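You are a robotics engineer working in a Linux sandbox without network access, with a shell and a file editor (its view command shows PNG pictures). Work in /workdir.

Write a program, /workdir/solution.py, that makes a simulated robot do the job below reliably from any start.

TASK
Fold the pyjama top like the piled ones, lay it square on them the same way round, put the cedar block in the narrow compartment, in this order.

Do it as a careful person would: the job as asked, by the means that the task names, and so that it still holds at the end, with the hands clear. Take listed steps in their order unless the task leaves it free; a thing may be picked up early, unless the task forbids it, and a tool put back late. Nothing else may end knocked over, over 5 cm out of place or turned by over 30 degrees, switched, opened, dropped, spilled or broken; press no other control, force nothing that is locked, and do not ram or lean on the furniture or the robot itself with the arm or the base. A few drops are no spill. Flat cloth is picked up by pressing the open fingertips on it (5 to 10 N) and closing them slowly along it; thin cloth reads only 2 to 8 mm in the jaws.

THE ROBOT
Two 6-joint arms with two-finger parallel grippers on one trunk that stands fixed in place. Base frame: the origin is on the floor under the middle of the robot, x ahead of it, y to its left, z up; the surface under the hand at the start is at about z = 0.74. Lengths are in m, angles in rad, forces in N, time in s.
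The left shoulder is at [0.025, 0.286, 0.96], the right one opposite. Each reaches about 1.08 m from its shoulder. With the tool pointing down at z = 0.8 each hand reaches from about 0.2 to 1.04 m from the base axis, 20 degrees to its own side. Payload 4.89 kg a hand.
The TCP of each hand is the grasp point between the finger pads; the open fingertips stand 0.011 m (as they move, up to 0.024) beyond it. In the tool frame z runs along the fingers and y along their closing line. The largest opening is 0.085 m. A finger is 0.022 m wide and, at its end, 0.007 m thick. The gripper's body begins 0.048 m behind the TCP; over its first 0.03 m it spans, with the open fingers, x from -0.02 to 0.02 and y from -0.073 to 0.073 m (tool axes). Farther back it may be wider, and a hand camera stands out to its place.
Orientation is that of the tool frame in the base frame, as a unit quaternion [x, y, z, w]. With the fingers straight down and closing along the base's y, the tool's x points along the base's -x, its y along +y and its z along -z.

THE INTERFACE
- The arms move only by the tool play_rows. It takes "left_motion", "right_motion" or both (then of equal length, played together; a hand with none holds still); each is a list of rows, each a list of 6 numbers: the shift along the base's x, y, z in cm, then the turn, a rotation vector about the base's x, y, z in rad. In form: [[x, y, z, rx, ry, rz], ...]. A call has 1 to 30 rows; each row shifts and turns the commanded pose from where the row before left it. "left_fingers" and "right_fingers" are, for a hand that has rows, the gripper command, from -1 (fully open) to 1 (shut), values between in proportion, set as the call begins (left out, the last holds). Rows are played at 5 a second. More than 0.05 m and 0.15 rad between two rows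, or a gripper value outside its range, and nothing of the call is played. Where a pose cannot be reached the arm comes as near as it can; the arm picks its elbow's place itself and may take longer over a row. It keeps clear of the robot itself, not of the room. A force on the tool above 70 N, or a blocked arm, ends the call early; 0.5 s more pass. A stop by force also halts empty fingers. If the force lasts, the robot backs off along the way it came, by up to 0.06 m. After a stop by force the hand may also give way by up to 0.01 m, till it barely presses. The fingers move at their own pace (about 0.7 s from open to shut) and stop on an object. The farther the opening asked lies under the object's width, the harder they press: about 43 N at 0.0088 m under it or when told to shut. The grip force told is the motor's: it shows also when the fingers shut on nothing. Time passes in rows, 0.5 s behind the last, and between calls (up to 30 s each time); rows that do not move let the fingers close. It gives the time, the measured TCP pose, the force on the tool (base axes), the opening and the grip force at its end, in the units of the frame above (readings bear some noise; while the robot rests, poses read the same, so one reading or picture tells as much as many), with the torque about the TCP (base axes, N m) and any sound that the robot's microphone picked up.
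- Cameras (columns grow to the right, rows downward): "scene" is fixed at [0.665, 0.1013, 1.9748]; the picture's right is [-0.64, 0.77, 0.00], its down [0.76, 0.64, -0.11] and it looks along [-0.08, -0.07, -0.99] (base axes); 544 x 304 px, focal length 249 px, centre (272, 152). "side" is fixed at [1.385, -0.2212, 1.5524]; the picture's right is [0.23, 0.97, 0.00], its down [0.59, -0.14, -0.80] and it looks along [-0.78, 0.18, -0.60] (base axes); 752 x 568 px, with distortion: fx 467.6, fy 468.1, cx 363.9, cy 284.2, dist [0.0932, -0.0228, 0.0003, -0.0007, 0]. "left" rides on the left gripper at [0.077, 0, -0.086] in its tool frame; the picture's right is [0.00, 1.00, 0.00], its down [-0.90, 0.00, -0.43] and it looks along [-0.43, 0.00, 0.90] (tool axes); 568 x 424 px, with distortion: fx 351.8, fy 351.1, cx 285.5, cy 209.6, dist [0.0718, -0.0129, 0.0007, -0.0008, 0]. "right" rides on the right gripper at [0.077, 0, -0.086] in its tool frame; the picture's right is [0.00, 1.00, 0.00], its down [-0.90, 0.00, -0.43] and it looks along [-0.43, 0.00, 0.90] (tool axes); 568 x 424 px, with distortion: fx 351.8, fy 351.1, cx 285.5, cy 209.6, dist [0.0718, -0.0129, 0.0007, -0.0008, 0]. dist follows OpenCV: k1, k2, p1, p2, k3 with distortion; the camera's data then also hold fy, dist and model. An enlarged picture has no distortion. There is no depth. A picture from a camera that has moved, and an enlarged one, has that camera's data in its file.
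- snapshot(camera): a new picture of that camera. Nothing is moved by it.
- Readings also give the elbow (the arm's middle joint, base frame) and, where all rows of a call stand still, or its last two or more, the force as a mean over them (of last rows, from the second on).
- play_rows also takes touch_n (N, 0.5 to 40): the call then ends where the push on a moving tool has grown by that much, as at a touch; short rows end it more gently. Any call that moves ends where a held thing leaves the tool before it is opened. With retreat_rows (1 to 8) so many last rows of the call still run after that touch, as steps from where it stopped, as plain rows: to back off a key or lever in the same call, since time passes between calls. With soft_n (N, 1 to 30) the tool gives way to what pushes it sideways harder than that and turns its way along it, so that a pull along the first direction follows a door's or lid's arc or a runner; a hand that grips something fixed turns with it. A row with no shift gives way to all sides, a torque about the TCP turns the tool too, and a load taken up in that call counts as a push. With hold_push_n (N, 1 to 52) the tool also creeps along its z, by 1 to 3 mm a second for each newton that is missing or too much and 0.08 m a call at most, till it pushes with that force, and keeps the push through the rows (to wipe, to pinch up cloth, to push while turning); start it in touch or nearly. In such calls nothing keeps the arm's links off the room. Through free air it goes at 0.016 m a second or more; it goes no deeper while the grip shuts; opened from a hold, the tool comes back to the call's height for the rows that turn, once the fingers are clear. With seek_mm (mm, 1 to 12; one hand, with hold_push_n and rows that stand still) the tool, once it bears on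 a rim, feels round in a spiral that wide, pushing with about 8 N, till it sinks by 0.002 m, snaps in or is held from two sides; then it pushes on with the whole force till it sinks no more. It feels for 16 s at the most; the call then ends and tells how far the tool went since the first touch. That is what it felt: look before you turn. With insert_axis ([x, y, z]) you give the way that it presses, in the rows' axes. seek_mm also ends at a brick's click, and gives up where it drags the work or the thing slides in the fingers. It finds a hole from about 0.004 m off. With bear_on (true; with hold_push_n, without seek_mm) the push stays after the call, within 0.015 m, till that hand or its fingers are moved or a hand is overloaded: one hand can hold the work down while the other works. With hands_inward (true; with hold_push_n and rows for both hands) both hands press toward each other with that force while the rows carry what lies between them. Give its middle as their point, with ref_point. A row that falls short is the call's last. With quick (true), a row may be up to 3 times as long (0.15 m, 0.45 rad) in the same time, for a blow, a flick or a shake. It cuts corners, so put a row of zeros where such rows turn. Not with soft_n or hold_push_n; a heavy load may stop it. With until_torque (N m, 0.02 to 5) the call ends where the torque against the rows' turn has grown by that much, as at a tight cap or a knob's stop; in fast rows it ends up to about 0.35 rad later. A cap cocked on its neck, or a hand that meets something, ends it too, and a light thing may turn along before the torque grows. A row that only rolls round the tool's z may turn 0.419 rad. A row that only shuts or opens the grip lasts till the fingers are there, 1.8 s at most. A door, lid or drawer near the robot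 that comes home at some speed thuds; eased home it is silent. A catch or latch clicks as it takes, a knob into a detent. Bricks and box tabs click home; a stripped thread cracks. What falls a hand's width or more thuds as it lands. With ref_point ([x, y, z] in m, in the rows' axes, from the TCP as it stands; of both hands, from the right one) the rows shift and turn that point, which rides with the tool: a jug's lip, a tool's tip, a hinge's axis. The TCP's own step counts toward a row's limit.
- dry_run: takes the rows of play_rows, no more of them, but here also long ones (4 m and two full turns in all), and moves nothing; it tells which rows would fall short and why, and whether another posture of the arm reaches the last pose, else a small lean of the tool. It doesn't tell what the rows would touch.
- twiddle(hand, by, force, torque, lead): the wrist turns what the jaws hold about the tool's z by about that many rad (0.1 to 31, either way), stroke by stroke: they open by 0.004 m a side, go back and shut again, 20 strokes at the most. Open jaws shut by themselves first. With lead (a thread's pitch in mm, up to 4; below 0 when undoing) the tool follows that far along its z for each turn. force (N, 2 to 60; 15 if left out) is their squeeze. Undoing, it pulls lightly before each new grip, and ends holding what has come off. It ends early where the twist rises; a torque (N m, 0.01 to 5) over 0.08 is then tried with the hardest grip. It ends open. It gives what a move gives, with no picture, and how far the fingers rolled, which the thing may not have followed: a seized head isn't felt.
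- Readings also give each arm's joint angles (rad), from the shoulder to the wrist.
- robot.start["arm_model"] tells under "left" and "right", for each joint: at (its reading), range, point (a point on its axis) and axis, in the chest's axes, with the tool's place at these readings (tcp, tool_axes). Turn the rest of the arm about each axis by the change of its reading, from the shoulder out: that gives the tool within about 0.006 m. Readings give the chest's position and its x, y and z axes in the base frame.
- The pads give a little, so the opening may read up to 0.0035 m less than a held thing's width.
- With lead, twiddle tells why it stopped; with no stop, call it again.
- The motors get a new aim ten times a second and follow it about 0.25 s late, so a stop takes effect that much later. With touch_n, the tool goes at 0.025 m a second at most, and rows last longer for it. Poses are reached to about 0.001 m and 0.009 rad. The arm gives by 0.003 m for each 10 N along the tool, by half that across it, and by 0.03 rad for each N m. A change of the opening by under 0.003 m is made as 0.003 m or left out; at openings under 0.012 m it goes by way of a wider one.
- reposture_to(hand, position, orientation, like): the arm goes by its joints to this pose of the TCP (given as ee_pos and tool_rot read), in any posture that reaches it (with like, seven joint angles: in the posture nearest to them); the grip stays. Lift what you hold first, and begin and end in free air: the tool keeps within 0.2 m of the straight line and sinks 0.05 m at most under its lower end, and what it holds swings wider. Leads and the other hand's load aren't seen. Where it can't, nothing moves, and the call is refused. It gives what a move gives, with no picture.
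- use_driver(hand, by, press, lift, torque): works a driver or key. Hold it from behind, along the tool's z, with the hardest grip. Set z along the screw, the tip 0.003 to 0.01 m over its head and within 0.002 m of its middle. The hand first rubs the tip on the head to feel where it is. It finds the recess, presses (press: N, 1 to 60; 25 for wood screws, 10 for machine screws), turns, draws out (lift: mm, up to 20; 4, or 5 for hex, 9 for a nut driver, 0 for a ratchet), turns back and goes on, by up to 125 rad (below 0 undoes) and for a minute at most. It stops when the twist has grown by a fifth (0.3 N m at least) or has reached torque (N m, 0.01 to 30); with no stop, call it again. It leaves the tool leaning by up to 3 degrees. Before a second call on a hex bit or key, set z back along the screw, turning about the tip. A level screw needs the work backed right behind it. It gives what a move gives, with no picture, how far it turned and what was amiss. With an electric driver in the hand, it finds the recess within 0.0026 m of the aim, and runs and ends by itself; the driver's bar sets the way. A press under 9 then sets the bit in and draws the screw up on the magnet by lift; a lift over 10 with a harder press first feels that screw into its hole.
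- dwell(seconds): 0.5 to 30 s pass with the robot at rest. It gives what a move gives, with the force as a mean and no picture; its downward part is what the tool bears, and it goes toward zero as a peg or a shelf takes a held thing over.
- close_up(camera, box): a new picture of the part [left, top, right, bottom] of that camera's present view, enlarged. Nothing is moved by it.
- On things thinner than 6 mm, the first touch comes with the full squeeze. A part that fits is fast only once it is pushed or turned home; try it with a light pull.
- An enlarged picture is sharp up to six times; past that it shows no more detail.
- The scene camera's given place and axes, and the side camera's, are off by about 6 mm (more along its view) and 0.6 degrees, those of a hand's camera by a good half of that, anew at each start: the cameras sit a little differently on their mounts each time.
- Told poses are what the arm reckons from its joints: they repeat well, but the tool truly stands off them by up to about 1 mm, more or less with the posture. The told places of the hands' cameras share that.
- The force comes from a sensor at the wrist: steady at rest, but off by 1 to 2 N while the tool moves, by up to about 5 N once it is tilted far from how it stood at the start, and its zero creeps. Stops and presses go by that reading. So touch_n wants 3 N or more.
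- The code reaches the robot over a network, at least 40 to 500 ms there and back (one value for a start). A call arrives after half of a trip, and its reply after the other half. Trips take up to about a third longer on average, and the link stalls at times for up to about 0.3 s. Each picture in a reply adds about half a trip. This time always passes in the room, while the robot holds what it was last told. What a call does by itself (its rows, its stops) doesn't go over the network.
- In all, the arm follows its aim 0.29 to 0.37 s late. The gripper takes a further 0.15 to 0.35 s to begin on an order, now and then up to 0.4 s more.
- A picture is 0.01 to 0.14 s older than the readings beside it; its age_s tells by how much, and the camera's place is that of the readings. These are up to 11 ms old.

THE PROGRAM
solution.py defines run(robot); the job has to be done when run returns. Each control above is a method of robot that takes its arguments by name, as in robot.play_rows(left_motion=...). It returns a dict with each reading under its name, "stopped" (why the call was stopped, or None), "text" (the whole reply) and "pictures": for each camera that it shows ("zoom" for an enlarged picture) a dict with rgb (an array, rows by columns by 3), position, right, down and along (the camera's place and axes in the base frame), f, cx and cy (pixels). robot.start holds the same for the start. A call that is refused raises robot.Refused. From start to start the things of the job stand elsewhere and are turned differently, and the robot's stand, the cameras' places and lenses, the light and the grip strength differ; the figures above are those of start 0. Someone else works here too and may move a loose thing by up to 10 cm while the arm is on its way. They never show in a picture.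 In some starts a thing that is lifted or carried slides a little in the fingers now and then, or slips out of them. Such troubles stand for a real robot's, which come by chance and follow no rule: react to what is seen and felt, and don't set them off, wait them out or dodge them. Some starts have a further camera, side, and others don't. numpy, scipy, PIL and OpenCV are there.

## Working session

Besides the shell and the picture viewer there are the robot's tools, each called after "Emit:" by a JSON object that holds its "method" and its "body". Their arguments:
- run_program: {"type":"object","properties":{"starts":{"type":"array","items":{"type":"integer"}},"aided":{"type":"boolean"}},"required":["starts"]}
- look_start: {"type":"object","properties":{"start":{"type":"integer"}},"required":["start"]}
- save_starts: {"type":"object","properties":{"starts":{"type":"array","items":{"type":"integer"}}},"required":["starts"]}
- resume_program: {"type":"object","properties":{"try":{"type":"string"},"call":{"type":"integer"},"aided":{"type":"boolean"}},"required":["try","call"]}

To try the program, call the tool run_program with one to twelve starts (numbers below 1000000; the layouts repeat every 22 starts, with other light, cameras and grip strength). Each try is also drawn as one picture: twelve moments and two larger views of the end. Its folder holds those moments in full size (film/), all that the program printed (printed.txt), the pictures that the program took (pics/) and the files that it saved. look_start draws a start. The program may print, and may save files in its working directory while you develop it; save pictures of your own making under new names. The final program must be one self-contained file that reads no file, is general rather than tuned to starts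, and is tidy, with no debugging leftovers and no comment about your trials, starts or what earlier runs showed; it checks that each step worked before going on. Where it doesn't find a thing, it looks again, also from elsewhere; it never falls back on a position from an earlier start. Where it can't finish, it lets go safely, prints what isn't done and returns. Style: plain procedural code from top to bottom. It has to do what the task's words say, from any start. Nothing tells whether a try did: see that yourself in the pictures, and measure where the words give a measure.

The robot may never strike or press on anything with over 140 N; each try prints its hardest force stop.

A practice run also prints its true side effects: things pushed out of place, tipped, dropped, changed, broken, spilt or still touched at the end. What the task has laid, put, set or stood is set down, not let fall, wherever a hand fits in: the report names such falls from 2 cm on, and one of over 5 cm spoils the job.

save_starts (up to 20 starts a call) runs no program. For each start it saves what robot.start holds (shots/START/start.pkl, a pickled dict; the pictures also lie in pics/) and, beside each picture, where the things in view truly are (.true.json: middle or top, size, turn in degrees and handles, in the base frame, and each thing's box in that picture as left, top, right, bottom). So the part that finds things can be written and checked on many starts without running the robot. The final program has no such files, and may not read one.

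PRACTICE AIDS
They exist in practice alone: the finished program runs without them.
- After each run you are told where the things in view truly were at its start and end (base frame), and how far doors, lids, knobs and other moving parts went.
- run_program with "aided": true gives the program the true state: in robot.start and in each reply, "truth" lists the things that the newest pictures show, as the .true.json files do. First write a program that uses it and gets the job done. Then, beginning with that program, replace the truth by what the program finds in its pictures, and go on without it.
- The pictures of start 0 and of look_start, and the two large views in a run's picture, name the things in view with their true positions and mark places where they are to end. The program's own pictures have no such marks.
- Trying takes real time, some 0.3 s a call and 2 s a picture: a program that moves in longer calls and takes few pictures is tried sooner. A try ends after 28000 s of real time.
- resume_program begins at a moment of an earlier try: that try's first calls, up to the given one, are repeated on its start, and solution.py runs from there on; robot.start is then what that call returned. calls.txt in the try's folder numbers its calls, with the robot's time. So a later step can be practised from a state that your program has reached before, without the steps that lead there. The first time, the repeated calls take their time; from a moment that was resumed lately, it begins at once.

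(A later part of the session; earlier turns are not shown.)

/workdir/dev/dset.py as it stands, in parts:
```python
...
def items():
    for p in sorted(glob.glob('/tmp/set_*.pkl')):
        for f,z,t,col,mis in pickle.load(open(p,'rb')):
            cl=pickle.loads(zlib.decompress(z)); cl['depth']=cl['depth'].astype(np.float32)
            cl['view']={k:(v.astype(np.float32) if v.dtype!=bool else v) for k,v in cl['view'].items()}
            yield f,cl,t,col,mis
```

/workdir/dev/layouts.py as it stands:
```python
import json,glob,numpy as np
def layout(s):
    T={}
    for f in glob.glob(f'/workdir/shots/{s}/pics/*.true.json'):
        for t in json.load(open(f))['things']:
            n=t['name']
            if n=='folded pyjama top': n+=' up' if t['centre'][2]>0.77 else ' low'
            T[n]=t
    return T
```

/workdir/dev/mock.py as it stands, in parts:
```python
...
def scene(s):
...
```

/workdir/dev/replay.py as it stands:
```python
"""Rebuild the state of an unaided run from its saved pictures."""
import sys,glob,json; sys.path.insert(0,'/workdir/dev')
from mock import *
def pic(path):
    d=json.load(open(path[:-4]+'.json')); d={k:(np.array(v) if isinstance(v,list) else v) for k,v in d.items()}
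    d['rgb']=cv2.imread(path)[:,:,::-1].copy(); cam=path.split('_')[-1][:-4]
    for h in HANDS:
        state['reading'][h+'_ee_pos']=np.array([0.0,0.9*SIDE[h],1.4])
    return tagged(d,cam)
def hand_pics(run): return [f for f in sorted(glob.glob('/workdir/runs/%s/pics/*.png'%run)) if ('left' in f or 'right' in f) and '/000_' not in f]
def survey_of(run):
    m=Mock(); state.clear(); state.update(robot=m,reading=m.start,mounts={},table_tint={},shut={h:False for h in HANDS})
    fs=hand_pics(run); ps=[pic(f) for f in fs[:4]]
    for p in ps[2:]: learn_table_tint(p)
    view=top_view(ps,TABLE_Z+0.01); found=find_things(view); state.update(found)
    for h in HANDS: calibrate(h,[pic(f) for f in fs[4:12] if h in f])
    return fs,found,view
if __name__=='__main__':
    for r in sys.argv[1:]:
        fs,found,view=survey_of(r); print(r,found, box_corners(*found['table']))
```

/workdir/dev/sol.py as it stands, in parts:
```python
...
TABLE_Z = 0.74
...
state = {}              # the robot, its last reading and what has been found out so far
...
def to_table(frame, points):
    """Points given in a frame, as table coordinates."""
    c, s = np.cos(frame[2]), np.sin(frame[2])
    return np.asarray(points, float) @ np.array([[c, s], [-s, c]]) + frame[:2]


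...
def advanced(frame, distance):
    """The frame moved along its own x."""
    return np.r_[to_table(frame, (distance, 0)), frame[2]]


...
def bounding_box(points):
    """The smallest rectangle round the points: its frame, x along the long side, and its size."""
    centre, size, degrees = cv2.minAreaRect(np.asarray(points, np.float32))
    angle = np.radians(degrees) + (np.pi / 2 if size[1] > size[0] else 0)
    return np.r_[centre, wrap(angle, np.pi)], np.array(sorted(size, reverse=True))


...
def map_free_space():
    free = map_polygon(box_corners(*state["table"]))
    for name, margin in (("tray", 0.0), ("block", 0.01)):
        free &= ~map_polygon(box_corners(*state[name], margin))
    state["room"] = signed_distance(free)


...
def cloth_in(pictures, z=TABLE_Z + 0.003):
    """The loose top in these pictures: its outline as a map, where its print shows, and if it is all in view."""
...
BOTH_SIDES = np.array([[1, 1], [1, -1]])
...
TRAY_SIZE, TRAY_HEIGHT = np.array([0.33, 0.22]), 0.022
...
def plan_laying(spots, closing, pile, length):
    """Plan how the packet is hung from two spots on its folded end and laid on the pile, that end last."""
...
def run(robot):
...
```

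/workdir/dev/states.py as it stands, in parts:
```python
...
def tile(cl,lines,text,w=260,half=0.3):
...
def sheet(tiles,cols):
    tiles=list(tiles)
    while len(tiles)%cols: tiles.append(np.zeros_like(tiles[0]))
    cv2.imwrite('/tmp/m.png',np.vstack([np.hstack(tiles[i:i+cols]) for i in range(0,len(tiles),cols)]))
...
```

```bash
cd /workdir; nproc; cat > /tmp/fm.py <<'E'
import sys; sys.path.insert(0,'/workdir/dev')
from mock import *
sol.dbg=sol.say=lambda *a: None
T,m=scene(0)
if sys.argv[1]=='A':
    bed=np.array([0.86,0,np.pi]); xs=np.arange(0.5,0.86,0.04); ys=(0.22,0.3,0.36,0.4,0.44,0.48,0.52); a0=0
else:
    bed=np.array([0.45,0.03,0]); xs=np.arange(0.38,0.8,0.04); ys=(-0.22,-0.3,-0.36,-0.4,-0.44,-0.48,-0.52); a0=np.pi
spots=to_table(bed,[0.215,0.072]*BOTH_SIDES)
for da in (-0.1,0.1):
    print('angle',da,'x:',' '.join('%5.2f'%x for x in xs))
    for y in ys:
        out=[]
        for x in xs:
            try: out.append('%5.0f'%(1000*plan_laying(spots,bed[2],np.array([x,y,a0+da]),0.22)[0]))
            except Failed as e: out.append('    -' if 'far' in str(e) else '    x')
        print('y %5.2f      '%y,' '.join(out),flush=True)
E
(python3 /tmp/fm.py A > /tmp/a.txt & python3 /tmp/fm.py B > /tmp/b.txt; wait); cat /tmp/a.txt /tmp/b.txt
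```

```text
2
angle -0.1 x:  0.50  0.54  0.58  0.62  0.66  0.70  0.74  0.78  0.82
y  0.22         -29    34    34    34    34    34    34    34    34
y  0.30           -    26    34    34    34    34    34    -8     -
y  0.36           -     9    18    24    30    34   -33     -     -
y  0.40           -     4     9    19    30   -29     -     -     -
y  0.44         -53     4    13    29   -35     -     -     -     -
y  0.48         -13     4     9     -     -     -     -     -     -
y  0.52         -15   -24     -     -     -     -     -     -     -
angle 0.1 x:  0.50  0.54  0.58  0.62  0.66  0.70  0.74  0.78  0.82
y  0.22         -10    34    34    34    34    34    34    34   -33
y  0.30           -     5    34    34    34    34    15     -     -
y  0.36           -   -18    34    34    34   -16     -     -     -
y  0.40           -   -20    34    34   -18     -     -     -     -
y  0.44           -    -8    26   -29     -     -     -     -     -
y  0.48           -     2     -     -     -     -     -     -     -
y  0.52         -43     -     -     -     -     -     -     -     -
angle -0.1 x:  0.38  0.42  0.46  0.50  0.54  0.58  0.62  0.66  0.70  0.74  0.78
y -0.22           -    34    34    34    34    34    34    34    34    22     -
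y -0.30           -   -27    34    34    34    34    34    34   -20     -     -
y -0.36           -     -    34    34    34    34    34     -     -     -     -
y -0.40           -   -52    33    34    34    34     x     -     -     -     -
y -0.44           -   -31    21    29    34     -     -     -     -     -     -
y -0.48           -     4    11     6     -     -     -     -     -     -     -
y -0.52         -32     4   -30     -     -     -     -     -     -     -     -
angle 0.1 x:  0.38  0.42  0.46  0.50  0.54  0.58  0.62  0.66  0.70  0.74  0.78
y -0.22         -38    34    34    34    34    34    34    34    34    34    24
y -0.30           -     3    34    34    34    34    34    34    34    -7     -
y -0.36           -   -20    22    28    32    34    34    34   -38     -     -
y -0.40           -    -7    10    17    23    27    31    -8     -     -     -
y -0.44           -     4     4     8    14    21    -4     -     -     -     -
y -0.48         -43     3     4     4    18   -10     -     -     -     -     -
y -0.52         -15    -4     4    10  -116     -     -     -     -     -     -
```

```bash
cd /workdir; python3 dev/t_plans.py 20 21 19; cat >> dev/replay.py <<'E'
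def times(run):
    return {int(l.split()[0]):(float(l.split()[1]),l.split()[3]) for l in open('/workdir/runs/%s/calls.txt'%run) if l.split()[0].isdigit()}
def pics_by_time(run):
    """(time, file) of the hand pictures taken by snapshot"""
    T=times(run); snaps=[t for k,(t,w) in sorted(T.items()) if w=='snapshot']; fs=hand_pics(run)
    assert len(snaps)==len(fs),(len(snaps),len(fs)); return list(zip(snaps,fs))
def looks(run,t0,t1):
    out=[]
    for t,f in pics_by_time(run):
        if t0<=t<=t1:
            if out and t-out[-1][0]<0.8: out[-1][1].append(f)
            else: out.append([t,[f]])
    return out
E
cat > /tmp/vl.py <<'E'
import sys; sys.path.insert(0,'/workdir/dev')
from replay import *
from states import tile,sheet
sol.dbg=sol.say=lambda *a: None
tiles=[]; W=int(sys.argv[1]); cols=int(sys.argv[2])
for a in sys.argv[3:]:
    run,*spans=a.split(':'); survey_of(run); state['tray']=(advanced(state['tray'][0],-0.012),TRAY_SIZE); map_free_space()
    for sp in spans:
        for t,fs in looks(run,*map(float,sp.split('-'))):
            cl=cloth_in([pic(f) for f in fs])
            if cl is not None: tiles.append(tile(cl,[],'%s %.0f\nx %.2f-%.2f'%(run[9:],t,cl['points'][:,0].min(),cl['points'][:,0].max()),W))
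sheet(tiles,cols)
E
grep -n "folding one\|not yet" runs/027_start20/printed.txt
```

```text
0.7s s20 near 0.41 pile [1.02 0.38 0.07] bed [0.84 0.   3.14] room 0.011 cross [ 0.66  0.08 -1.57]
     resh 0.03 m0.000 | cross 0.02 m0.000 | crossF 0.02 m0.000 | bedF -0.10 m0.000 | smooth 0.03 m0.000 | hem 0.04 m0.000 | s0 0.04 m0.000 | s1 0.04 m0.000 | fh 0.03 m0.000 | lay FAIL(both hands cannot reac)
0.7s s21 near 0.42 pile [ 1.01  0.38 -0.07] bed [0.85 0.   3.14] room 0.015 cross [ 0.68  0.08 -1.57]
     resh 0.03 m0.000 | cross 0.02 m0.000 | crossF 0.02 m0.000 | bedF -0.10 m0.000 | smooth 0.03 m0.000 | hem 0.04 m0.000 | s0 0.04 m0.000 | s1 0.04 m0.000 | fh 0.03 m0.000 | lay FAIL(both hands cannot reac)
13.7s s19 near 0.46 pile [ 0.64 -0.33 -3.04] bed [0.5  0.03 0.  ] room -0.048 cross [ 0.69 -0.07  1.57] draw 0.00
     resh 0.03 m0.000 | cross 0.02 m0.000 | crossF 0.02 m0.000 | bedF -0.10 m0.000 | smooth 0.03 m0.000 | hem 0.04 m0.000 | s0 -0.06 m0.000 | s1 -0.05 m0.000 | fh -0.01 m0.000 | lay 0.03 m0.000
15: 389.3 s  folding one side in
18: 455.5 s  not yet: both hands cannot reach the pile
27: 701.4 s  folding one side in
30: 769.1 s  not yet: the folded top is not of the piled ones' size
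39:1013.2 s  folding one side in
42:1112.1 s  not yet: the folded top is not of the piled ones' size
49:1300.4 s  folding one side in
54:1406.6 s  not yet: the pile is too far away for both hands
64:1690.4 s  folding one side in
67:1774.6 s  not yet: the folded top is not of the piled ones' size
74:1954.7 s  folding one side in
77:2025.2 s  not yet: both hands cannot reach the pile
```

```bash
cd /workdir; python3 /tmp/vl.py 200 6 027_start20:698-770:1010-1113:1688-1775 027_start71:237-315 027_start99:735-817 027_start107:323-417 2>&1 | tail -3
```

```text
(no output)
```

View /tmp/m.png

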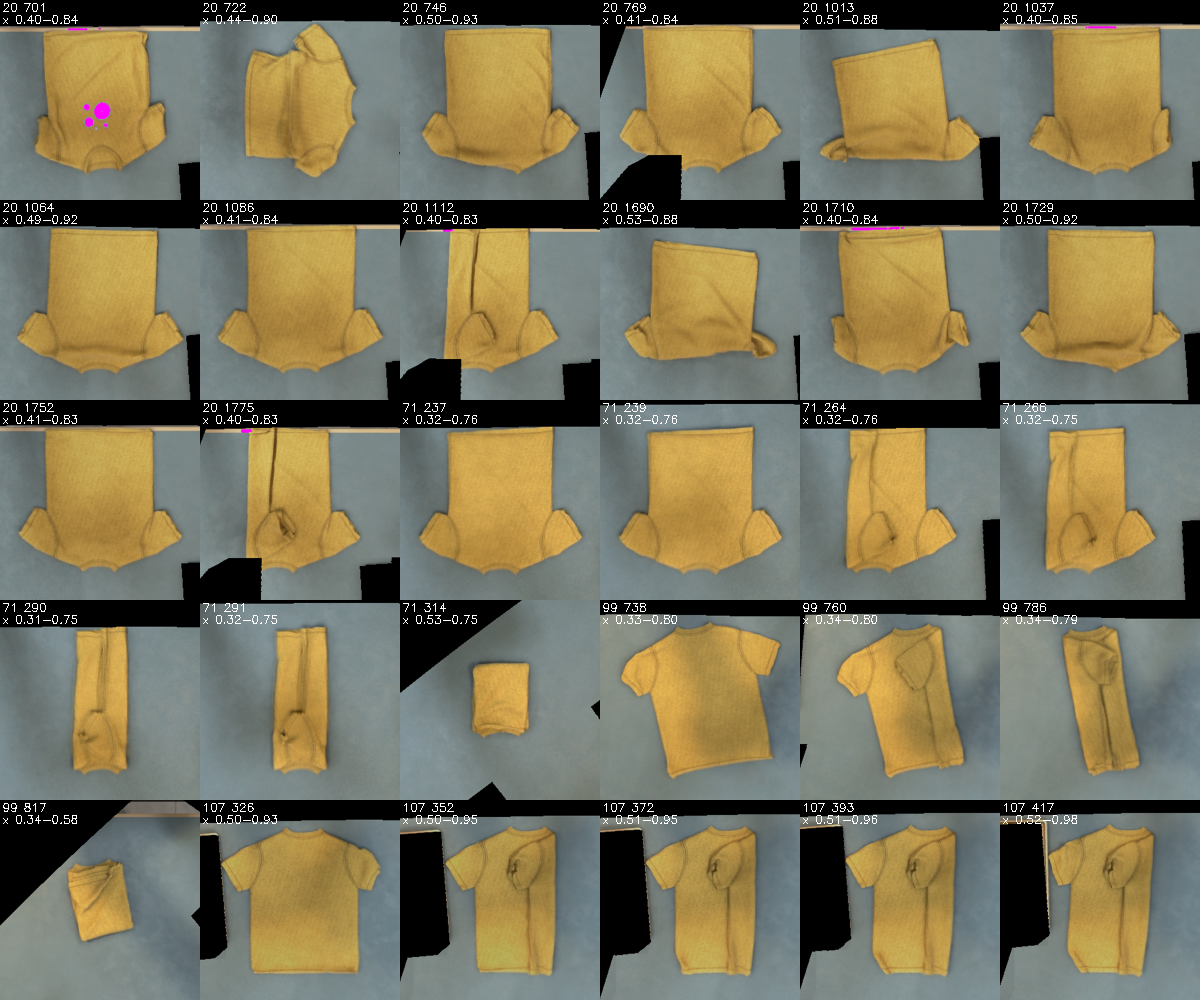

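```bash
cd /workdir; sed -i "s|sorted(glob.glob('/workdir/runs/%s/pics/\*.png'%run))|sorted(glob.glob('/workdir/runs/%s/pics/*.png'%run),key=lambda f:int(f.split('/')[-1].split('_')[0]))|" dev/replay.py; python3 /tmp/vl.py 200 6 027_start20:698-770:1010-1113:1688-1775 2>&1 | tail -3; cat > /tmp/pk.py <<'E'
import sys,re; sys.path.insert(0,'/workdir/dev')
from replay import *
sol.dbg=sol.say=lambda *a: None
for d in sorted(glob.glob('/workdir/runs/%s_start*'%sys.argv[1])):
    run=d.split('/')[-1]; survey_of(run); state['tray']=(advanced(state['tray'][0],-0.012),TRAY_SIZE); map_free_space(); out=[]
    L=open(d+'/printed.txt').read().splitlines()
    for i,l in enumerate(L):
        if 'folding the hem' in l:
            t0=float(l.split()[0]); t1=float(L[i+1].split()[0])
            for t,fs in looks(run,t0+1,t1+0.1):
                cl=cloth_in([pic(f) for f in fs],TABLE_Z+0.014)
                if cl is not None and len(fs)==1 and cl['whole'] and cl['area']<0.05:
                    b,s=bounding_box(cl['outline']); out.append('%.0fx%.0f/%.2f%s'%(*(1000*s),cl['area']/s.prod(),'!' if 'size' in L[i+1] else '')); break
    print(run,*out,flush=True)
E
python3 /tmp/pk.py 027
```

```text
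027_start107 216x170/0.91
027_start20 216x176/0.91 206x184/0.95! 224x166/0.93! 213x179/0.94 212x172/0.93
027_start21 216x176/0.93 214x176/0.96 216x174/0.94 211x176/0.95 213x171/0.93 216x184/0.93
027_start66 221x180/0.92
027_start70 221x176/0.91 225x178/0.93
027_start71 216x166/0.94! 218x186/0.91
027_start74 219x176/0.94
027_start76 218x179/0.93 214x179/0.95
027_start81 217x174/0.91
027_start82 216x180/0.94
027_start84 221x184/0.90
027_start99 226x170/0.89 222x169/0.91
```

View /tmp/m.png

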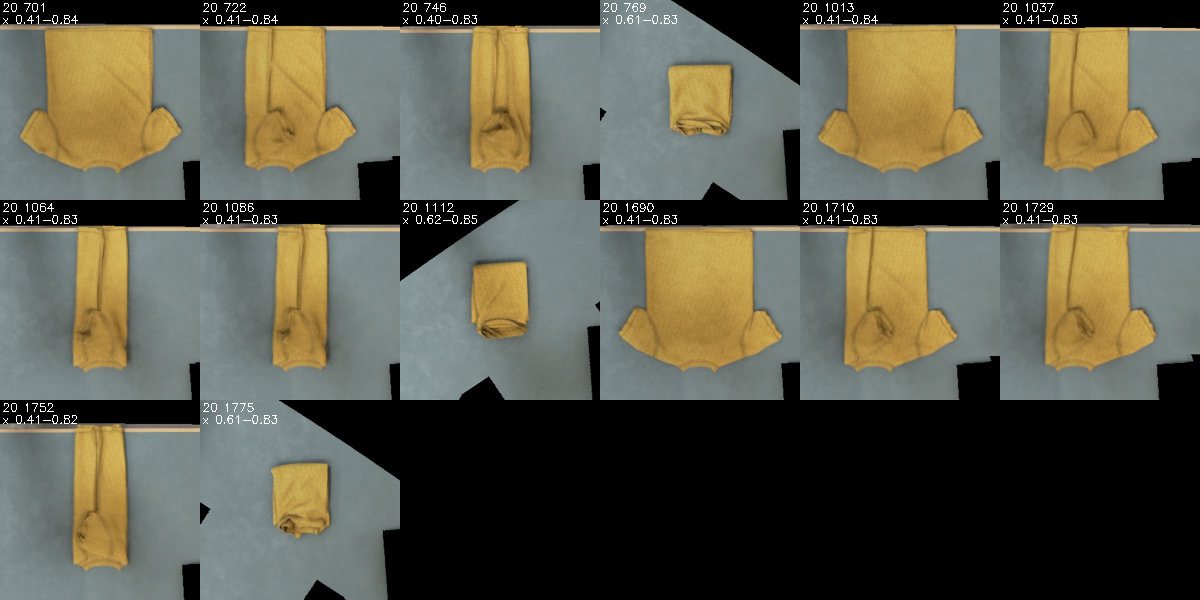

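```bash
cd /workdir; ls; ls src dev; wc -l src/*
```

```text
dev
pics
runs
shots
solution.py
src
start0
dev:
__pycache__
build.py
dset.py
e_fold.py
e_lay.py
e_pinch.py
e_tr.py
e_tr2.py
e_tray.py
layouts.py
lays.sh
lib.py
mkset.py
mock.py
mont.py
old_spread.txt
ov.sh
plans.sh
queue.txt
replay.py
rv.sh
sol.py
states.py
t_crease.py
t_fuzz.py
t_pile.py
t_plans.py
v_after.py
v_stack.py
variants.py

src:
10_head.py
20_arm.py
30_cam.py
40_find.py
50_shape.py
55_hold.py
60_spread.py
70_fold.py
75_stack.py
80_block.py
90_run.py
95_dbg.py
  104 src/10_head.py
  221 src/20_arm.py
  184 src/30_cam.py
  173 src/40_find.py
  139 src/50_shape.py
  191 src/55_hold.py
  259 src/60_spread.py
  108 src/70_fold.py
  289 src/75_stack.py
  119 src/80_block.py
   26 src/90_run.py
   85 src/95_dbg.py
 1898 total
```

```bash
cd /workdir; cat src/10_head.py src/20_arm.py src/30_cam.py
```

```text
"""Fold the pyjama top, lay it on the pile and put the cedar block in the narrow compartment.

A hand's pose is the array [x, y, z, yaw, tilt_x, tilt_y]: the place of its fingertips, its turn
about the vertical, and its lean as a level rotation vector. A frame on the table is [x, y, angle].
"""
import itertools

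import cv2
import numpy as np
from scipy import ndimage
from scipy.optimize import least_squares
from scipy.spatial.transform import Rotation

HANDS = ("left", "right")
SIDE = {"left": 1.0, "right": -1.0}
OTHER = {"left": "right", "right": "left"}
TABLE_Z = 0.74
TIP = 0.026             # the shut fingertips stand this far beyond the TCP
OPEN = 0.085
RAISED = np.array([0, 0, 0.11, 0, 0, 0])
DOWN = Rotation.from_quat([0, 1, 0, 0])
PATIENCE = 2400         # seconds after which the top is not begun on again

state = {}              # the robot, its last reading and what has been found out so far


class Failed(Exception):
    """A step did not work."""


def say(text):
    print(f"{state['reading']['time']:6.1f} s  {text}")


def time_left():
    return state["reading"]["time"] < PATIENCE


def attempted(step, times=1):
    """Whether the step works in one of so many attempts."""
    for _ in range(times):
        try:
            step()
            return True
        except Failed as trouble:
            say(str(trouble))
    return False


# ---------------------------------------------------------------- plane geometry

def unit(v):
    v = np.asarray(v, float)
    return v / np.maximum(np.linalg.norm(v, axis=-1, keepdims=True), 1e-9)


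def heading(v):
    return np.arctan2(v[1], v[0])


def direction(angle):
    return np.stack([np.cos(angle), np.sin(angle)], -1)


def wrap(angle, period=2 * np.pi):
    return (angle + period / 2) % period - period / 2


def to_table(frame, points):
    """Points given in a frame, as table coordinates."""
    c, s = np.cos(frame[2]), np.sin(frame[2])
    return np.asarray(points, float) @ np.array([[c, s], [-s, c]]) + frame[:2]


def to_frame(frame, points):
    c, s = np.cos(frame[2]), np.sin(frame[2])
    return (np.asarray(points, float) - frame[:2]) @ np.array([[c, -s], [s, c]])


def advanced(frame, distance):
    """The frame moved along its own x."""
    return np.r_[to_table(frame, (distance, 0)), frame[2]]


def frames_agree(first, second, distance, angle, period=2 * np.pi):
    return np.linalg.norm(first[:2] - second[:2]) < distance and abs(wrap(first[2] - second[2], period)) < angle


def at_height(points, z):
    points = np.asarray(points, float)
    return np.concatenate([points, np.full(points.shape[:-1] + (1,), z)], -1)


def rectangle(x0, x1, y0, y1):
    return np.array([[x0, y0], [x1, y0], [x1, y1], [x0, y1]], float)


def along_line(corners, spacing, closed=False):
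    """Evenly spaced points on a polyline."""
    corners = np.vstack([corners, corners[:1]]) if closed else np.asarray(corners, float)
    along = np.r_[0, np.cumsum(np.linalg.norm(np.diff(corners, axis=0), axis=1))]
    at = np.linspace(0, along[-1], max(2, int(round(along[-1] / spacing)) + 1))
    points = np.stack([np.interp(at, along, c) for c in corners.T], -1)
    return points[:-1] if closed else points


# ---------------------------------------------------------------- the arms' geometry

UPPER_ARM, FOREARM, WRIST_SIDE, WRIST_LINK, TOOL_LENGTH = 0.425, 0.392, 0.127, 0.1, 0.242
FULL_STRETCH, WRIST_TURN, GREATEST_LEAN = 0.795, 2.92, 1.1


def shoulder(hand):
    return np.array([0.06, 0.42 * SIDE[hand], 0.96])


def nearer_hand(point):
    return min(HANDS, key=lambda h: np.linalg.norm(point[:2] - shoulder(h)[:2]))


def pose(xy, height, yaw=0.0, tilt=(0.0, 0.0)):
    """The pose with the fingertips that high over a point of the table."""
    return np.array([xy[0], xy[1], TABLE_Z + height, yaw, tilt[0], tilt[1]], float)


def pointing(way, angle):
    """The tilt that swings the fingers by an angle from straight down toward a level direction."""
    return angle * np.array([way[1], -way[0]])


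def orientation(poses):
    poses = np.asarray(poses, float)
    turn = Rotation.from_rotvec(poses[..., 3:4] * [0, 0, 1.0])
    return Rotation.from_rotvec(at_height(poses[..., 4:], 0.0)) * turn * DOWN


def measured_pose(hand):
    rotation = Rotation.from_quat(state["reading"][hand + "_tool_rot"])
    axis = rotation.apply([0, 0, 1.0])
    tilt = pointing(unit(axis[:2]), np.arccos(np.clip(-axis[2], -1, 1)))
    turn = Rotation.from_rotvec([*tilt, 0]).inv() * rotation * DOWN.inv()
    tip = np.asarray(state["reading"][hand + "_ee_pos"]) + TIP * axis
    found = np.r_[tip, turn.as_rotvec()[2], tilt]
    bearing = wrist_points(hand, found[None])[3][0]
    found[3] = bearing + wrap(found[3] - bearing)
    return found


def wrist_points(hand, poses):
    """The wrist's three joints, from the tool inward, and the bearing of the arm's plane."""
    axis = orientation(poses).apply([0, 0, 1.0])
    outer = poses[:, :3] - (TIP + TOOL_LENGTH) * axis
    offset = outer - shoulder(hand)
    radius = np.maximum(np.hypot(offset[:, 0], offset[:, 1]), WRIST_SIDE)
    bearing = np.arctan2(offset[:, 1], offset[:, 0]) + SIDE[hand] * np.arcsin(WRIST_SIDE / radius)
    normal = at_height(direction(bearing + np.pi / 2), 0.0)
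    middle = outer - WRIST_LINK * unit(np.cross(axis, normal))
    return outer, middle, middle + SIDE[hand] * WRIST_SIDE * normal, bearing


def stretch(hand, poses):
    return np.linalg.norm(wrist_points(hand, poses)[2] - shoulder(hand), axis=1)


def strain(hand, poses):
    """For each pose: 1 if the arm would have to stretch too far, -1 if to fold too tightly, else 0."""
    _, _, inner, bearing = wrist_points(hand, poses)
    span = inner - shoulder(hand)
    inward, low = np.maximum(-SIDE[hand] * bearing, 0), np.clip(2 - span[:, 2] / 0.1, 0, 1)
    cramped = (span[:, :2] * direction(bearing)).sum(1) < 0.1 + low * (0.075 + 0.07 * inward)
    return 1.0 * (np.linalg.norm(span, axis=1) > FULL_STRETCH) - cramped


def lean_to_reach(hand, poses):
    """The poses, each leaning outward or inward no more than it must to be reached."""
    poses = np.array(poses, float)
    outward = unit(poses[:, :2] - shoulder(hand)[:2])[:, ::-1] * [1, -1]
    for _ in range(110):
        sense = strain(hand, poses)
        sense[sense * (poses[:, 4:] * outward).sum(1) > GREATEST_LEAN] = 0
        if not sense.any():
            break
        poses[:, 4:] += 0.01 * sense[:, None] * outward
    return poses


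def spare_reach(hand, xy, height, lean):
    """How much farther the arm could stretch when it puts its fingertips there at that lean."""
    radius = np.linalg.norm(np.asarray(xy) - shoulder(hand)[:2], axis=-1)
    length = TIP + TOOL_LENGTH
    out = np.sqrt(np.maximum(radius ** 2 - WRIST_SIDE ** 2, 0))
    out = out - length * np.sin(lean) - WRIST_LINK * np.cos(lean)
    up = TABLE_Z + height + length * np.cos(lean) - WRIST_LINK * np.sin(lean) - shoulder(hand)[2]
    return np.minimum(FULL_STRETCH - np.hypot(out, up), radius - 0.27)


def arm_spheres(hand, poses):
    """Spheres that cover the arm in each pose: centres (pose, sphere, 3) and radii."""
    outer, middle, inner, _ = wrist_points(hand, poses)
    span = inner - shoulder(hand)
    length = np.clip(np.linalg.norm(span, axis=1, keepdims=True), 0.1, UPPER_ARM + FOREARM - 1e-4)
    foot = (UPPER_ARM ** 2 - FOREARM ** 2 + length ** 2) / (2 * length)
    up = unit([0, 0, 1.0] - unit(span) * unit(span)[:, 2:])
    elbow = shoulder(hand) + foot * unit(span) + np.sqrt(UPPER_ARM ** 2 - foot ** 2) * up
    beside = unit(middle - inner) * 0.135
    tool = np.array([[0, 0, 0.01, 0.025], [0, 0.03, -0.02, 0.022], [0, -0.03, -0.02, 0.022],
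                     [0, 0.045, -0.06, 0.028], [0, -0.045, -0.06, 0.028], [0.08, 0, -0.09, 0.035]]
                    + [[0, 0, -z, 0.047] for z in np.arange(0.09, 0.30, 0.04)])
    axes = orientation(poses).as_matrix()
    tcp = poses[:, :3] - TIP * axes[:, :, 2]
    centres, radii = [tcp[:, None] + np.einsum("pij,sj->psi", axes, tool[:, :3])], list(tool[:, 3])
    for a, b, last, count, radius in ((outer, middle, 1.4, 4, 0.047), (middle, inner, 1.2, 4, 0.05),
                                      (inner, elbow, 1.0, 9, 0.055), (elbow, elbow + beside, 1.0, 3, 0.07)):
        centres.append(a[:, None] + np.linspace(0, last, count)[:, None] * (b - a)[:, None])
        radii += [radius] * count
    return np.concatenate(centres, 1), np.array(radii)


def arm_gap(paths):
    """The least distance between the two arms along their paths; a hand with none stands still."""
    (a, ra), (b, rb) = (arm_spheres(h, paths[h] if h in paths else measured_pose(h)[None]) for h in HANDS)
    return (np.linalg.norm(a[:, :, None] - b[:, None], axis=-1) - ra[:, None] - rb).min()


def sample_paths(waypoints, step=0.045, turn=0.13):
    """Poses one row apart along each hand's waypoints, the first and the last included."""
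    paths = {h: [w[:1]] for h, w in waypoints.items()}
    for k in range(1, len(next(iter(waypoints.values())))):
        fine = {h: np.vstack([paths[h][-1][-1], lean_to_reach(h, np.linspace(w[k - 1], w[k], 41)[1:])])
                for h, w in waypoints.items()}
        steps = np.array([np.diff(f, axis=0) for f in fine.values()])
        angle = np.linalg.norm(steps[..., 3:], axis=-1)
        cost = np.maximum((np.linalg.norm(steps[..., :3], axis=-1) + TIP * angle) / step, angle / turn)
        rows = np.r_[0, np.cumsum(cost.max(0) + 1e-6)]
        at = np.linspace(0, rows[-1], int(np.ceil(rows[-1])) + 1)[1:]
        for h, f in fine.items():
            paths[h].append(np.stack([np.interp(at, rows, c) for c in f.T], -1))
    return {h: np.vstack(p) for h, p in paths.items()}


def ease(waypoints):
    """The smallest margin, in metres, that the waypoints leave in reach, wrist turn and clearance."""
    paths = sample_paths({h: np.vstack([lean_to_reach(h, w[:1]), w[1:]]) for h, w in waypoints.items()}, 0.06, 0.3)
    margins = [arm_gap(paths)] if len(paths) == 2 else []
    for hand, path in paths.items():
        twist = np.abs(path[:, 3] - wrist_points(hand, path)[3]).max()
        margins += [0.2 * (WRIST_TURN - twist), 10 * (FULL_STRETCH + 0.01 - stretch(hand, path).max())]
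    return min(margins)


# ---------------------------------------------------------------- moving

def opening(hand):
    return state["reading"][hand + "_grip_width"]


def holds_cloth(hand):
    return state["shut"][hand] and opening(hand) > 0.0007


def play(rows, fingers=None, **options):
    for hand in rows:
        options[hand + "_motion"] = np.asarray(rows[hand], float).tolist()
        if fingers and hand in fingers:
            options[hand + "_fingers"] = float(np.clip(1 - 2 * fingers[hand] / OPEN, -1, 1))
            state["shut"][hand] = fingers[hand] == 0
    try:
        state["reading"] = state["robot"].play_rows(**options)
    except state["robot"].Refused as refusal:
        raise Failed(f"a move was refused: {refusal}")
    return state["reading"]["stopped"]


def hold_still(hands, rows=1, fingers=None, **options):
    return play({h: np.zeros((rows, 6)) for h in hands}, fingers, **options)


def move(goals, step=0.045, turn=0.13, fingers=None, **options):
    """Take each hand through its list of poses. Only a touch that was asked for may stop it."""
    paths = sample_paths({h: np.vstack([measured_pose(h), g]) for h, g in goals.items()}, step, turn)
    if arm_gap({h: p[1:] for h, p in paths.items()}) < min(-0.012, arm_gap({}) - 0.002):
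        raise Failed("the arms would meet")
    rows = {}
    for hand, path in paths.items():
        rotations = orientation(path)
        tcp = path[:, :3] - TIP * rotations.apply([0, 0, 1.0])
        rows[hand] = np.hstack([100 * np.diff(tcp, axis=0), (rotations[1:] * rotations[:-1].inv()).as_rotvec()])
    for first in range(0, len(rows[hand]), 30):
        stopped = play({h: r[first:first + 30] for h, r in rows.items()}, fingers, **options)
        if stopped and "touch_n" in options and "as was asked" in stopped:
            return True
        if stopped:
            raise Failed(stopped)
    if max(np.linalg.norm(measured_pose(h)[:3] - p[-1, :3]) for h, p in paths.items()) > 0.02:
        raise Failed("a hand fell short of its goal")
    return False


def shifted(hand, x=0.0, y=0.0, z=0.0):
    return measured_pose(hand) + [x, y, z, 0, 0, 0]


def rest_pose(hand):
    return pose((0.38, 0.5 * SIDE[hand]), 0.4)


def travel(goals, fingers=None):
    """Bring the empty hands to poses in free air, or to rest, in an order in which the arms keep apart."""
    if any(holds_cloth(h) for h in HANDS):
        put_down()
    now = {h: measured_pose(h) for h in HANDS}
    rest = {h: rest_pose(h) for h in HANDS}
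    final = {**rest, **goals}
    routes = [[final]]
    for hand, other in OTHER.items():
        routes += [[{hand: final[hand], other: now[other]}, final],
                   [{hand: now[hand], other: rest[other]}, {hand: final[hand], other: rest[other]}, final]]
    best, best_gap = None, -1.0
    for route in routes + [[rest, final]]:
        gap = arm_gap(sample_paths({h: np.array([leg[h] for leg in [now] + route]) for h in HANDS}, 0.06, 0.3))
        if gap > best_gap + 0.005:
            best, best_gap = route, gap
        if gap > 0.03:
            break
    move({h: [leg[h] for leg in best] for h in HANDS}, fingers=fingers)


# ---------------------------------------------------------------- cameras

MAP_CELL = 0.002
MAP_ORIGIN = np.array([0.05, -0.95])
MAP_SHAPE = (660, 950)
# What one open finger hides from its hand's camera, in that camera's normalised coordinates.
FINGER_SHADE = np.array([[0.31, 0.13], [0.47, 0.13], [0.56, 0.18], [0.68, 0.33], [0.9, 0.46],
                         [0.9, 0.7], [0.44, 0.7], [0.29, 0.29]])


def mounted(picture, correction):
    """A hand camera's place and axes (columns: right, down, along) after a correction of its mount."""
    axes = np.stack([picture["right"], picture["down"], picture["along"]], 1)
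    return picture["position"] + axes @ correction[:3], axes @ Rotation.from_rotvec(correction[3:]).as_matrix()


def camera_of(picture):
    return mounted(picture, state["mounts"].get(picture["camera"], np.zeros(6)))


def lens_of(picture):
    matrix = np.array([[picture["f"], 0, picture["cx"] - 0.5],
                       [0, picture.get("fy", picture["f"]), picture["cy"] - 0.5], [0, 0, 1.0]])
    return matrix, np.asarray(picture.get("dist", np.zeros(5)), float)


def project(picture, points):
    """Pixel coordinates of points in the base frame."""
    place, axes = camera_of(picture)
    local = (np.asarray(points, np.float32) - place.astype(np.float32)) @ axes.astype(np.float32)
    depth = np.maximum(local[..., 2], 1e-3)
    x, y = local[..., 0] / depth, local[..., 1] / depth
    matrix, (k1, k2, p1, p2, k3) = lens_of(picture)
    r2 = np.minimum(x * x + y * y, 2.0)
    gain = 1 + r2 * (k1 + r2 * (k2 + r2 * k3))
    x, y = x * gain + 2 * p1 * x * y + p2 * (r2 + 2 * x * x), y * gain + 2 * p2 * x * y + p1 * (r2 + 2 * y * y)
    return np.stack([matrix[0, 0] * x + matrix[0, 2], matrix[1, 1] * y + matrix[1, 2]], -1).astype(np.float32)


def sight_lines(picture, pixels):
    """Unit directions, in the camera's own axes, of the rays through pixels."""
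    flat = cv2.undistortPoints(np.asarray(pixels, np.float64).reshape(-1, 1, 2), *lens_of(picture))
    return unit(at_height(flat[:, 0], 1.0))


def tagged(picture, camera):
    """The picture with its camera's name and a mask of the pixels that the robot does not hide."""
    picture = dict(picture, camera=camera)
    height, width = picture["rgb"].shape[:2]
    place, axes = camera_of(picture)
    pixels = np.stack(np.meshgrid(np.arange(1.5, width, 4), np.arange(1.5, height, 4)), -1)
    rays = sight_lines(picture, pixels) @ axes.T
    hidden = np.zeros(len(rays), bool)
    for hand in set(HANDS) - {camera}:
        centres, radii = arm_spheres(hand, measured_pose(hand)[None])
        offsets = centres[0] - place
        tangent = np.sqrt(np.maximum((offsets ** 2).sum(1) - (radii + 0.012) ** 2, 1e-6))
        hidden |= (rays @ offsets.T > tangent).any(1)
    clear = cv2.resize((~hidden).reshape(pixels.shape[:2]).astype(np.uint8), (width, height))
    for mirror in (1, -1) if camera in HANDS else ():
        shade = FINGER_SHADE * [mirror, 1] * picture["f"] + [picture["cx"], picture["cy"]]
        cv2.fillPoly(clear, [shade.astype(np.int32)], 0)
    picture["clear"] = clear
    return picture


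def snapshot(camera):
    return tagged(state["robot"].snapshot(camera=camera)["pictures"][camera], camera)


def view_pose(hand, target, distance, turn=0.0, slant=0.1):
    """The pose from which a hand's camera has a point in the middle of its unhidden view.

    The line of sight is turned from the arm's bearing and slants from the vertical, more so if it must."""
    yaw = heading(target[:2] - shoulder(hand)[:2]) + turn
    ahead = direction(yaw)
    for slant in np.arange(slant, 0.9, 0.03):
        view = np.r_[0, 0, 0, yaw, pointing(ahead, slant - 0.235)]
        camera = np.asarray(target) - distance * np.r_[np.sin(slant) * ahead, -np.cos(slant)]
        view[:3] = camera + orientation(view).apply([-0.077, 0, 0.086 + TIP])
        if stretch(hand, view[None])[0] < FULL_STRETCH or abs(turn) > 0.8:
            break
    return view


def look_at(target, distance, turn=0.0):
    """A picture of a point from above, by the nearer hand."""
    hand = nearer_hand(target)
    travel({hand: view_pose(hand, target, distance, turn)}, {hand: OPEN})
    return snapshot(hand)


def map_points():
    return MAP_ORIGIN + MAP_CELL * np.stack(np.indices(MAP_SHAPE), -1)


def map_cells(points):
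    return (np.asarray(points) - MAP_ORIGIN) / MAP_CELL


def map_values(image, points):
    cells = np.moveaxis(map_cells(points), -1, 0)
    return ndimage.map_coordinates(image, cells, order=1, mode="nearest", output=float)


def map_polygon(corners):
    mask = np.zeros(MAP_SHAPE, np.uint8)
    cv2.fillPoly(mask, [np.round(16 * map_cells(corners)[:, ::-1]).astype(np.int32)], 1, shift=4)
    return mask > 0


def signed_distance(mask):
    """Distance to the mask's outline in metres: positive inside, negative outside."""
    inside, outside = (cv2.distanceTransform(m.astype(np.uint8), cv2.DIST_L2, cv2.DIST_MASK_PRECISE)
                       for m in (mask, ~mask))
    return MAP_CELL * (inside - outside + np.where(mask, -0.5, 0.5))


def rectified(picture, points):
    """The picture's colours at a grid of points in the base frame, and where it shows them."""
    pixels = project(picture, points)
    colours = cv2.remap(picture["rgb"], pixels, None, cv2.INTER_LINEAR, borderMode=cv2.BORDER_REPLICATE)
    return colours.astype(np.float32), cv2.remap(picture["clear"], pixels, None, cv2.INTER_NEAREST) > 0


def tints(colours, camera):
    """Redness and yellowness, as log ratios of channels, over those of the table in that camera."""
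    logs = np.log(colours + 4.0)
    ratios = np.stack([logs[..., 0] - logs[..., 1], logs[..., 1] - logs[..., 2]], -1)
    return ratios - state["table_tint"].get(camera, 0.0)


def top_view(pictures, z=TABLE_Z + 0.002):
    """The pictures blended into maps of the level z: redness, yellowness, brightness and coverage."""
    points = at_height(map_points(), z).astype(np.float32)
    total, weights = np.zeros(MAP_SHAPE + (3,), np.float32), np.zeros(MAP_SHAPE, np.float32)
    for picture in pictures:
        colours, shown = rectified(picture, points)
        offset = points - camera_of(picture)[0].astype(np.float32)
        steep = offset[..., 2] ** 2 / (offset ** 2).sum(-1)
        inset = cv2.distanceTransform(shown.astype(np.uint8), cv2.DIST_L2, 3)
        weight = np.minimum(inset / 10, 1) * steep ** 8
        green = colours[..., 1] / np.median(picture["rgb"][::4, ::4, 1][picture["clear"][::4, ::4] > 0])
        total += weight[..., None] * np.dstack([tints(colours, picture["camera"]), green])
        weights += weight
    red, yellow, bright = np.moveaxis(total / np.maximum(weights, 1e-12)[..., None], -1, 0)
    return {"red": red, "yellow": yellow, "bright": bright, "seen": weights > 1e-9}


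def calibrate(hand, pictures):
    """Correct the hand camera's mount so that the rays to points seen in several pictures meet."""
    sift = cv2.SIFT_create(nfeatures=900, contrastThreshold=0.012)
    features = []
    for picture in pictures:
        clear = cv2.erode(picture["clear"], np.ones((15, 15), np.uint8))
        keys, descriptors = sift.detectAndCompute(cv2.cvtColor(picture["rgb"], cv2.COLOR_RGB2GRAY), clear)
        if len(keys) > 10:
            features.append((picture, sight_lines(picture, [k.pt for k in keys]), descriptors))
    pairs = []
    for (first, rays_a, a), (second, rays_b, b) in itertools.combinations(features, 2):
        matches = [m for m, n in cv2.BFMatcher().knnMatch(a, b, k=2) if m.distance < 0.8 * n.distance]
        if matches:
            pairs.append((first, second, rays_a[[m.queryIdx for m in matches]], rays_b[[m.trainIdx for m in matches]]))
    if not pairs:
        return

    def misses(correction):
        gaps = []
        for first, second, rays_a, rays_b in pairs:
            (place_a, axes_a), (place_b, axes_b) = mounted(first, correction), mounted(second, correction)
            gaps.append(unit(np.cross(rays_a @ axes_a.T, rays_b @ axes_b.T)) @ (place_b - place_a))
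        return np.concatenate(gaps)

    correction, spread = np.zeros(6), np.repeat([0.003, 0.005], 3)
    for scale in (0.006, 0.003, 0.0015, 0.001, 0.001):
        weight = np.exp(-0.5 * (misses(correction) / (1.5 * scale)) ** 2) / (2 * scale)
        correction = least_squares(lambda c: np.r_[weight * misses(c), c / spread], correction, x_scale=spread).x
    agreeing = int((np.abs(misses(correction)) < 0.0012).sum())
    if agreeing >= 30:
        state["mounts"][hand] = correction
    say(f"{hand} camera: {agreeing} points agree on its mount")
    dbg('mount', hand, correction * 1000, len(misses(correction)), (np.abs(misses(0*correction)) < 0.0012).sum()) #DBG
```

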